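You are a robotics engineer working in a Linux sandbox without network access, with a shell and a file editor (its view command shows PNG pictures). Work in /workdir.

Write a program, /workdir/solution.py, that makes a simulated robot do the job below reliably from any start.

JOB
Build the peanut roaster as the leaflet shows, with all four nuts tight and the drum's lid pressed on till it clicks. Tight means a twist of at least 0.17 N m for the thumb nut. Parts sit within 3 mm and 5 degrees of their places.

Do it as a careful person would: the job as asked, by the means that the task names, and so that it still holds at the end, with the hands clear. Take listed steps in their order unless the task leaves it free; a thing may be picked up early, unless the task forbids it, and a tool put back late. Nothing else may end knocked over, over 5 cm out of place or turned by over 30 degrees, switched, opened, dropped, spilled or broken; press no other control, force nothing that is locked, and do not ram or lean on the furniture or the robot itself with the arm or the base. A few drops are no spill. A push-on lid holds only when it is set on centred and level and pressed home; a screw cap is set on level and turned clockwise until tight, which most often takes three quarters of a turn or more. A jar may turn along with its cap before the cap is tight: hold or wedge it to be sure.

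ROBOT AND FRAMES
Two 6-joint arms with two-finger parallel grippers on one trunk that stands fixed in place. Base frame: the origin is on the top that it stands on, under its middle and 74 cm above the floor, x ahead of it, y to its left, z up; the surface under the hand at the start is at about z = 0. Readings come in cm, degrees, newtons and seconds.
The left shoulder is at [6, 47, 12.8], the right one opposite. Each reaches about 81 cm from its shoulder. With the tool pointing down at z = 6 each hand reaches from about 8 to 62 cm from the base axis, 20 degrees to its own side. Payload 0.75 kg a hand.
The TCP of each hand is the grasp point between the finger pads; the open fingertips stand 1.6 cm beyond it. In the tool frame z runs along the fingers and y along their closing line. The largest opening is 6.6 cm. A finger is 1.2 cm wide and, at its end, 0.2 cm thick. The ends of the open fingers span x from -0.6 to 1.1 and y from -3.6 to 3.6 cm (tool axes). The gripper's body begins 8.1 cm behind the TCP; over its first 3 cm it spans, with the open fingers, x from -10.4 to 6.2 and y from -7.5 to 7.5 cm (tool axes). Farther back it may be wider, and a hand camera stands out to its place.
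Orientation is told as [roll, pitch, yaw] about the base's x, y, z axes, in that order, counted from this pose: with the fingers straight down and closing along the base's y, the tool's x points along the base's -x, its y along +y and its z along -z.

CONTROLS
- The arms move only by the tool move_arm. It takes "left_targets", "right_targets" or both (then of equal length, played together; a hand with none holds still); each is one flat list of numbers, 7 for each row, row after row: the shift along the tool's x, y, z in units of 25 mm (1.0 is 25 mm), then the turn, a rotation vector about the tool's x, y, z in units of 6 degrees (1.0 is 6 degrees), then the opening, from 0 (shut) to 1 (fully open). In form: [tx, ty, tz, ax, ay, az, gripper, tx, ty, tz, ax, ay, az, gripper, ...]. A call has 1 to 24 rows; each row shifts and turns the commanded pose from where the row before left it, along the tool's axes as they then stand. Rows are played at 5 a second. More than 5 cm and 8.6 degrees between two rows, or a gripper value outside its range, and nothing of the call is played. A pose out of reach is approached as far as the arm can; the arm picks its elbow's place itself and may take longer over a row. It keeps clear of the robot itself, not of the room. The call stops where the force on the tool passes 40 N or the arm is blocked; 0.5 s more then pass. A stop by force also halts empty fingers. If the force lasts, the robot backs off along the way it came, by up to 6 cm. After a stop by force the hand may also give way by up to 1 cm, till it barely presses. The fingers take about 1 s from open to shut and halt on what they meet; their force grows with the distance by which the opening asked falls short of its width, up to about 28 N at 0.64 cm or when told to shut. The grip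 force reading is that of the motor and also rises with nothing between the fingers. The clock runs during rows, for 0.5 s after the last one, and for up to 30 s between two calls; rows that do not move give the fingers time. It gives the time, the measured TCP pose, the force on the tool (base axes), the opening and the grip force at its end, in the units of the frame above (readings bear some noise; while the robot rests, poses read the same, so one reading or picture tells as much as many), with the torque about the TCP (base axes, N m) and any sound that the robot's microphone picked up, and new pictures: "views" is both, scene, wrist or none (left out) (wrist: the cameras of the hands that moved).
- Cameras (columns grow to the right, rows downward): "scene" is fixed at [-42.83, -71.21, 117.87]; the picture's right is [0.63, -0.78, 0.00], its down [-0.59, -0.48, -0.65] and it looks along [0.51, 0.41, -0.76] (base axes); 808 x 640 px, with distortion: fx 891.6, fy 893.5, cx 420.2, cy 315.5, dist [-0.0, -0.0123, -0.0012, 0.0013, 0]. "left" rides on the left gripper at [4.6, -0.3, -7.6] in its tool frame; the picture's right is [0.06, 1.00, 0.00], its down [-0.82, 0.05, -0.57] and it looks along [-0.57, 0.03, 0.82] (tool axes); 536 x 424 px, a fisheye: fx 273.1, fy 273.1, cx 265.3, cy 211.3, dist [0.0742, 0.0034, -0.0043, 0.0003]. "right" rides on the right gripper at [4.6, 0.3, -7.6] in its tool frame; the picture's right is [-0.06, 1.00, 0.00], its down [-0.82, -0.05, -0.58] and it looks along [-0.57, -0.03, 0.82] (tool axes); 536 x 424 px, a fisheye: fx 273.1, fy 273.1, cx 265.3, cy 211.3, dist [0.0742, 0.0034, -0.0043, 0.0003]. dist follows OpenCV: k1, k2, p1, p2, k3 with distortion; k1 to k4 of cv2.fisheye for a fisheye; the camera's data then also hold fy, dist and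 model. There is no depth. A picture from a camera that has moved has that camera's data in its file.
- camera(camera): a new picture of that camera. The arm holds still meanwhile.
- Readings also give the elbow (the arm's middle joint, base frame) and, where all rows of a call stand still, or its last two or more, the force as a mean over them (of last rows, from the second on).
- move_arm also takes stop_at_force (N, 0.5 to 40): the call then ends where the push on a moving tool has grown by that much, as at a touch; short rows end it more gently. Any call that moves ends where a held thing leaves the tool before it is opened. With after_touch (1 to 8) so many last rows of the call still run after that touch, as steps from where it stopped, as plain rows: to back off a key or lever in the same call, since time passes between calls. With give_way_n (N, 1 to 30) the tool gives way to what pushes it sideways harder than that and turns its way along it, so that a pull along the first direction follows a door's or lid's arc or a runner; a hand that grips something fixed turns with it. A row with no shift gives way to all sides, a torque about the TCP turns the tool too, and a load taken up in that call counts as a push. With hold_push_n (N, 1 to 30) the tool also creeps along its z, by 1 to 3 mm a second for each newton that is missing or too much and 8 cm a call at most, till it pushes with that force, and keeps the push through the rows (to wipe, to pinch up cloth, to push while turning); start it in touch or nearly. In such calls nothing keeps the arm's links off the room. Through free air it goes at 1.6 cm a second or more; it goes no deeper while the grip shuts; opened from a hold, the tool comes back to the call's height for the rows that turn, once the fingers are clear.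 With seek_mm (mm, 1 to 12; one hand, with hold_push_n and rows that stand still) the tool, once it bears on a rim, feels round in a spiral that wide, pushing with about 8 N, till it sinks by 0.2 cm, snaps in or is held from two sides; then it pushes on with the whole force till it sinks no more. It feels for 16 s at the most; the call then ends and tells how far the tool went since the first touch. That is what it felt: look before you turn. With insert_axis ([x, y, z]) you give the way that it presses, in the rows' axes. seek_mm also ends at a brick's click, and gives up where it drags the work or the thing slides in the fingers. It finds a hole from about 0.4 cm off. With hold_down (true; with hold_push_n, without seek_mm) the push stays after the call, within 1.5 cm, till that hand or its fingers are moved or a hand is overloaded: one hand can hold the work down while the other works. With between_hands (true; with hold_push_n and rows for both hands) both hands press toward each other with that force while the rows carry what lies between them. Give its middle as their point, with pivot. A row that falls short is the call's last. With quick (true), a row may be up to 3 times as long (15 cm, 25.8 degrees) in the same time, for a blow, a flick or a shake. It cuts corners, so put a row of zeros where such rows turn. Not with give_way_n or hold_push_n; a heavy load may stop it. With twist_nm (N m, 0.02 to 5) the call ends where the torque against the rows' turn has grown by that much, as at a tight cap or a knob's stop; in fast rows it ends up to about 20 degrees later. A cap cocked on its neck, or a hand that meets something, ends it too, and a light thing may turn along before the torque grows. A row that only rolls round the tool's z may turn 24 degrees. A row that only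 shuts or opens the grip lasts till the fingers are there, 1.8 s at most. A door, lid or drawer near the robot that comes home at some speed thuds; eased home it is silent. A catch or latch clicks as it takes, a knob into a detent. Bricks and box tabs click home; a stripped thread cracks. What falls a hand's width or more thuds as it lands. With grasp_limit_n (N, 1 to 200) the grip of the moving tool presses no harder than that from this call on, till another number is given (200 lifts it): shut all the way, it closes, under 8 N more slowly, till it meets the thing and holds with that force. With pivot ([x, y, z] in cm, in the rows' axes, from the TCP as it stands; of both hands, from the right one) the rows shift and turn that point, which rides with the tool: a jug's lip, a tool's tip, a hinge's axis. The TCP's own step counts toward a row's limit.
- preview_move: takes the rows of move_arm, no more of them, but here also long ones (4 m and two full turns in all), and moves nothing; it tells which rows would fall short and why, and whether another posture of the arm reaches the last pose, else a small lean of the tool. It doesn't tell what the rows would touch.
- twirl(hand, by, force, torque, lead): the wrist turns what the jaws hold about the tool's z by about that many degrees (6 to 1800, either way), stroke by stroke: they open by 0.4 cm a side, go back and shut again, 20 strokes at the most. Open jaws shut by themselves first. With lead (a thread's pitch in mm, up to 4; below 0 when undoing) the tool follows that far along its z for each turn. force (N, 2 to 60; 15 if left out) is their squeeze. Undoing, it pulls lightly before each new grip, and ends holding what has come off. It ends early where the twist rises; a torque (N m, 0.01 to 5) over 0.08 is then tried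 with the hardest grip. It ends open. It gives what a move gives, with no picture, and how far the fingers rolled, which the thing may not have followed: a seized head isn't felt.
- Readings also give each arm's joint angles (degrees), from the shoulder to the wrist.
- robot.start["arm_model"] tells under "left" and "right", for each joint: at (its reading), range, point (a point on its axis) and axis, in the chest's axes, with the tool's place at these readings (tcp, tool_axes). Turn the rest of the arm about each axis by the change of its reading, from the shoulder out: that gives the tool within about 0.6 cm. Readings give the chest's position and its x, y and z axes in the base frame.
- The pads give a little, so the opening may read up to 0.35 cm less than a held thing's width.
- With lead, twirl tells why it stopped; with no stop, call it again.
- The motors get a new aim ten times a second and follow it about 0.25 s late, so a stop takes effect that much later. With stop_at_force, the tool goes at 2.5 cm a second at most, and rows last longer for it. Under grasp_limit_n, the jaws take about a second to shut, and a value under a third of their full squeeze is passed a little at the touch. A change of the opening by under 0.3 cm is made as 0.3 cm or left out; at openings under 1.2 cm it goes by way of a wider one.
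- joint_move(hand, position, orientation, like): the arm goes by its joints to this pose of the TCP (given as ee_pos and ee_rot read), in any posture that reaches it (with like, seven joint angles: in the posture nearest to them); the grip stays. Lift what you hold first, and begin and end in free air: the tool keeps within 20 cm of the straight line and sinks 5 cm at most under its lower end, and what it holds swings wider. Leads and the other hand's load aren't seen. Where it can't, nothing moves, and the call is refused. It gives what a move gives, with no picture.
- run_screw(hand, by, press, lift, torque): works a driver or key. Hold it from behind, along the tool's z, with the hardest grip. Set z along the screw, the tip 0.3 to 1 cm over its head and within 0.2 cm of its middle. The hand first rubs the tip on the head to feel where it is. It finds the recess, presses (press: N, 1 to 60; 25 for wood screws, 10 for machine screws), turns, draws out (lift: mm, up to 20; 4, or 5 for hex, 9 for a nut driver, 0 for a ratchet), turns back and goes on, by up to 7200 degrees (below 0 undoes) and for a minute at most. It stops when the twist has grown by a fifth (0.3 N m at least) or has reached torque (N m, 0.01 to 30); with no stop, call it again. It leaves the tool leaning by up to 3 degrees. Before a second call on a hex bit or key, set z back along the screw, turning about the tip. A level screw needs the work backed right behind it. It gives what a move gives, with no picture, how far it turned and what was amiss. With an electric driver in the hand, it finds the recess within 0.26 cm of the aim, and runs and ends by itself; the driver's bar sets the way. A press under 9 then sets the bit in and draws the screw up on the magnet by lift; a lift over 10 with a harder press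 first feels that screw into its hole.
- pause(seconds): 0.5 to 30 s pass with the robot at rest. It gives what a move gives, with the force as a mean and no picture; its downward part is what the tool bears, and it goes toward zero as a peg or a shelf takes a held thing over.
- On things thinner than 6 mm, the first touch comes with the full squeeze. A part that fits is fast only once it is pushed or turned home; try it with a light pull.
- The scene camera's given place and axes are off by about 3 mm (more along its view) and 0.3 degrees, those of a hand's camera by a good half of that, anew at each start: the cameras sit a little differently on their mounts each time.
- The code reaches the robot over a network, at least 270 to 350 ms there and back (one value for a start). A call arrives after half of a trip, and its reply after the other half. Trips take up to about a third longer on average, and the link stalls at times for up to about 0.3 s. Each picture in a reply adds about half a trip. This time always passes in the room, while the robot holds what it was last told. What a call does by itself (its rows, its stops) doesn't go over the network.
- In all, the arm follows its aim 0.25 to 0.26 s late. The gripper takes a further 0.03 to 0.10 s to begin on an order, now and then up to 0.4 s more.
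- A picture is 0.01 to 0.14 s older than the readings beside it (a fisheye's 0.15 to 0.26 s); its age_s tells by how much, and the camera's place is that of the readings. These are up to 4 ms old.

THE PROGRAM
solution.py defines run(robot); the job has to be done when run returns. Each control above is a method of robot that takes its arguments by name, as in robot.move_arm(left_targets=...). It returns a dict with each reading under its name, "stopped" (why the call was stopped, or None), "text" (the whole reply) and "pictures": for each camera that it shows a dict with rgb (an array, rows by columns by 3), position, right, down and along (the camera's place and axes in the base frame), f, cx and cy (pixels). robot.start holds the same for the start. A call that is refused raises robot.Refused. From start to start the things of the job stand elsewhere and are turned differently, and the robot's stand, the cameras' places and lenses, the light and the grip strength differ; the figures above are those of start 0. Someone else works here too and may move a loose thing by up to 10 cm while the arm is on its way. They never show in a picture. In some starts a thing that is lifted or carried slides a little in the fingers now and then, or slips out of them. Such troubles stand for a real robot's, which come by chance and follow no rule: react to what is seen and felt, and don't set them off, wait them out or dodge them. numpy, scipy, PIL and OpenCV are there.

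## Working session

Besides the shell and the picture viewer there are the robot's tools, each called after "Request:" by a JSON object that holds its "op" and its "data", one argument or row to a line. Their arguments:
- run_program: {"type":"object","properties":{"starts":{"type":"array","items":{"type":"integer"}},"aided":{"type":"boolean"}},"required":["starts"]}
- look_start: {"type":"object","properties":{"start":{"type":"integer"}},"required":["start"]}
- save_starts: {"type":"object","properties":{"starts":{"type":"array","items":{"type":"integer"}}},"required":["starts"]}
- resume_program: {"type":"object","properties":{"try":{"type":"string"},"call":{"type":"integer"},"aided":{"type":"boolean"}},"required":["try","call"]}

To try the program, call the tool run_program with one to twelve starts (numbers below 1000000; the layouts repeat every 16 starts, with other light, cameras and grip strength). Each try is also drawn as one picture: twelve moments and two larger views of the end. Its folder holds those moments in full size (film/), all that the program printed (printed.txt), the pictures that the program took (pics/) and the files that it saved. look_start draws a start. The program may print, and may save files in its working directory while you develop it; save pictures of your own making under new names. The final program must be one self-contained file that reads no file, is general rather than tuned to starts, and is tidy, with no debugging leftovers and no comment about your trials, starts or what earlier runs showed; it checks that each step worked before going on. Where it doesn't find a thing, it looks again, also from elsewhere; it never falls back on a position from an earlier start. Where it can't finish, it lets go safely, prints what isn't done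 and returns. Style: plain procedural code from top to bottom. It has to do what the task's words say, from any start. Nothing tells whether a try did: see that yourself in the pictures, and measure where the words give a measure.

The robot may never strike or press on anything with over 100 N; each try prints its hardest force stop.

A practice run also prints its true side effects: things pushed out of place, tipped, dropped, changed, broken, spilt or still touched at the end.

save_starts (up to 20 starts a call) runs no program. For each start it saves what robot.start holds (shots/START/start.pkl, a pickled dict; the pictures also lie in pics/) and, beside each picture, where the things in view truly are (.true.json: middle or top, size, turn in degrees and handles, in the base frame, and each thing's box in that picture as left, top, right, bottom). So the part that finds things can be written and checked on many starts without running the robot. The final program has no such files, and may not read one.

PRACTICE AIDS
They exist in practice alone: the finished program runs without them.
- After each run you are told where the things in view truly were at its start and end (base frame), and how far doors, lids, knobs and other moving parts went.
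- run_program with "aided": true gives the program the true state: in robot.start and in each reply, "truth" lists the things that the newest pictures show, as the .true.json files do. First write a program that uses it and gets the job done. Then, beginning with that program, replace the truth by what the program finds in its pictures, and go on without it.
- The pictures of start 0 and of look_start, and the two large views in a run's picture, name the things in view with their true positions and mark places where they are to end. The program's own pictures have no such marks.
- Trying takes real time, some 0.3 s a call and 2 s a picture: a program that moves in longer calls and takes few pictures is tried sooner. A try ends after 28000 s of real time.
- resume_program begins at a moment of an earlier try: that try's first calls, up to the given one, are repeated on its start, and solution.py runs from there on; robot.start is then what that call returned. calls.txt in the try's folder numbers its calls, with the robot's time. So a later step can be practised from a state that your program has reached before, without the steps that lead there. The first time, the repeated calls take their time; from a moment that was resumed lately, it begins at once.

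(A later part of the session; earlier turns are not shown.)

View /workdir/viz/ends_94_103.png

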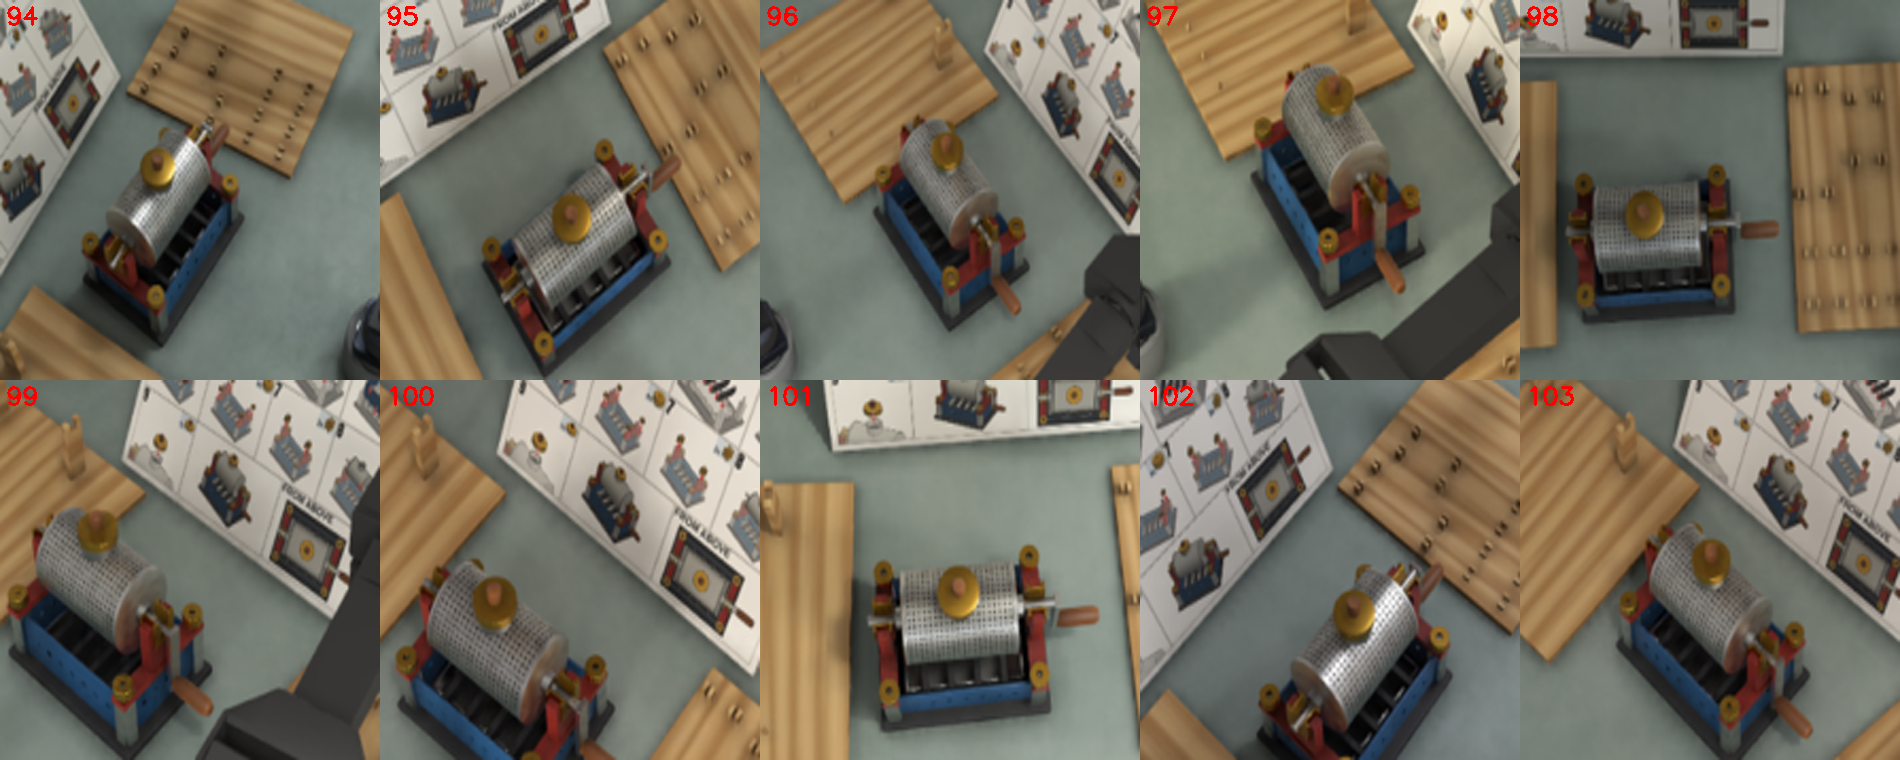

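```bash
cd /workdir && sed -n 1,20p solution.py; sed -n 2660,2684p solution.py; sed -n 2930,3017p solution.py; echo ---; grep -n -i "open(\|pickle\|imwrite\|truth\|debug\|note(\|trial\|earlier run\|start [0-9]" solution.py; grep -n "print(" solution.py
```

```text
"""Builds the peanut roaster: pan, grate bars, panels, bridges, thumb nuts, bearings, drum and lid.

Both hands first look over the table. Models of the parts are fitted to these pictures, which also calibrates the arms.
Each part is then picked up, measured in the fingers, felt into its seat while the other hand watches, and checked there.
After a mishap the part is looked for anew and the step is tried again.
"""
import itertools

import cv2
import numpy as np
from scipy.optimize import least_squares
from scipy.spatial import ConvexHull
from scipy.spatial.transform import Rotation

# ---------------------------------------------------------------- poses
# Lengths are in cm, angles in degrees, poses are 4 x 4 matrices.

UP = np.array([0.0, 0.0, 1.0])
inv = np.linalg.inv
norm = np.linalg.norm

# ---------------------------------------------------------------- the lid

LID_SEAT = shift(z=5.15)


def has_snapped():
    return "snap" in ROBOT["heard"] or "click" in ROBOT["heard"]


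def press_lid(hand, target):
    """Press the lid on, harder and harder, while keeping it over the axle; tells whether it snapped in."""
    drift = np.zeros(2)
    for depth in np.arange(0.5, 4.6, 0.4):
        pressed = move(hand, [joints_to(hand, tool_for(hand, target @ shift(*-drift, -depth)))], 0.4)
        if has_snapped() or not pressed or norm(force_now(hand)) > 35:
            break
        drift = np.clip(drift + 0.8 * offset(hand, target)[:2], -1, 1)
    move(hand, [joints_to(hand, tool_for(hand, shift(z=-0.2) @ target))], 0.8)
    if has_snapped():
        roll_upright(hand, 30)
    return has_snapped()


def the_drum():
        put_down(part, plan)
    return None


def mount(kind, seat):
    """Bring a part of this kind to the seat and make it fast, trying again after each mishap."""
    part, finish = None, {"nut": tighten, "drum": right_drum, "lid": settle_drum}.get(kind, lambda part: None)
    unseen = 0
    for _ in range(30):
        WORLD["lenience"] = 0.06 * unseen
        try:
            part = part if part and "seat" in part else next_leg(kind, seat)
            if part:
                return finish(part)
        except (Trouble, ValueError) as trouble:
            print("Mishap: %s." % trouble)
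            for arm in ARMS.values():
                if arm["held"]:
                    arm["held"]["failures"] += 0.4 if "has slid" in str(trouble) else 1
            unseen += "to be seen" in str(trouble)
            if unseen > 2:
                raise
    raise Trouble("no %s could be fitted" % kind)


def plan_clearing(part):
    """A way to set a small part down in the open where the growing roaster would hinder the hand that takes it, else None."""
    kinds, seats = zip(*seats_in_order())
    turn = kinds.index(part["kind"])
    picks, cost, known = picks_of(part, part["pose"]), pick_cost(part, part["pose"]), WORLD["things"]
    WORLD["things"] = known + [{"kind": kind, "pose": base()["pose"] @ seat} for kind, seat in zip(kinds[:turn], seats)]
    plan = {"cost": np.inf}
    if pick_cost(part, part["pose"]) > cost + 1.5:
        plan = plan_stopover(part, picks, targets_for(part["kind"], base()["pose"] @ seats[turn]))
    WORLD["things"] = known
    return plan if plan["cost"] < np.inf else None


def clear_round_base():
    """Move the small parts that lie too near the base, while it is still bare."""
    for part in known_but():
        for _ in range(2 if part["kind"] in ("nut", "bearing", "lid") else 0):
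            try:
                find_lost(part["kind"])
                plan = plan_clearing(part) if not part.get("lost") and norm(middle_of(part) - base()["pose"][:3, 3]) < 24 else None
                if plan:
                    pick(part, plan)
                    put_down(part, plan)
                break
            except Trouble:
                clear_hands()


def lower_and_leave(hand):
    """Lower the held part straight down till it meets something, and let go."""
    part, tool = ARMS[hand]["held"]["part"], tool_now(hand)
    height = apply(part["pose"], SHAPES[part["kind"]]["corners"])[:, 2].min()
    move(hand, line(hand, tool, shift(z=-height) @ tool), 0.5, stop_at_force=10)
    give_up(hand)


def clear_hands():
    """Put down what is still held and take both arms out of the way."""
    for hand in HANDS:
        for attempt in range(5):
            try:
                if ARMS[hand]["held"] and attempt < 3:
                    set_aside(hand)
                elif ARMS[hand]["held"]:
                    lower_and_leave(hand)
                travel(hand, PARK * SIGNS[hand])
                break
            except Trouble as trouble:
                print("While clearing the %s hand: %s." % (hand, trouble))


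def run(robot):
    connect(robot)
    steps = seats_in_order()
    try:
        survey()
        clear_round_base()
        while steps:
            mount(*steps[0])
            steps.pop(0)
    except Trouble as trouble:
        print("Stopped because %s. Not done: %s." % (trouble, ", ".join(kind for kind, _ in steps)))
    clear_hands()
---
2658:    print("A nut is down and tight, at %.2f N m." % twist)
2806:            print("The lid has clicked home; the drum lies %.1f mm and %.0f degrees from its place." % (10 * abs(along), abs(rolled)))
2812:    print("The drum does not stay upright in the middle of its bearings.")
2945:            print("Mishap: %s." % trouble)
3003:                print("While clearing the %s hand: %s." % (hand, trouble))
3016:        print("Stopped because %s. Not done: %s." % (trouble, ", ".join(kind for kind, _ in steps)))
```

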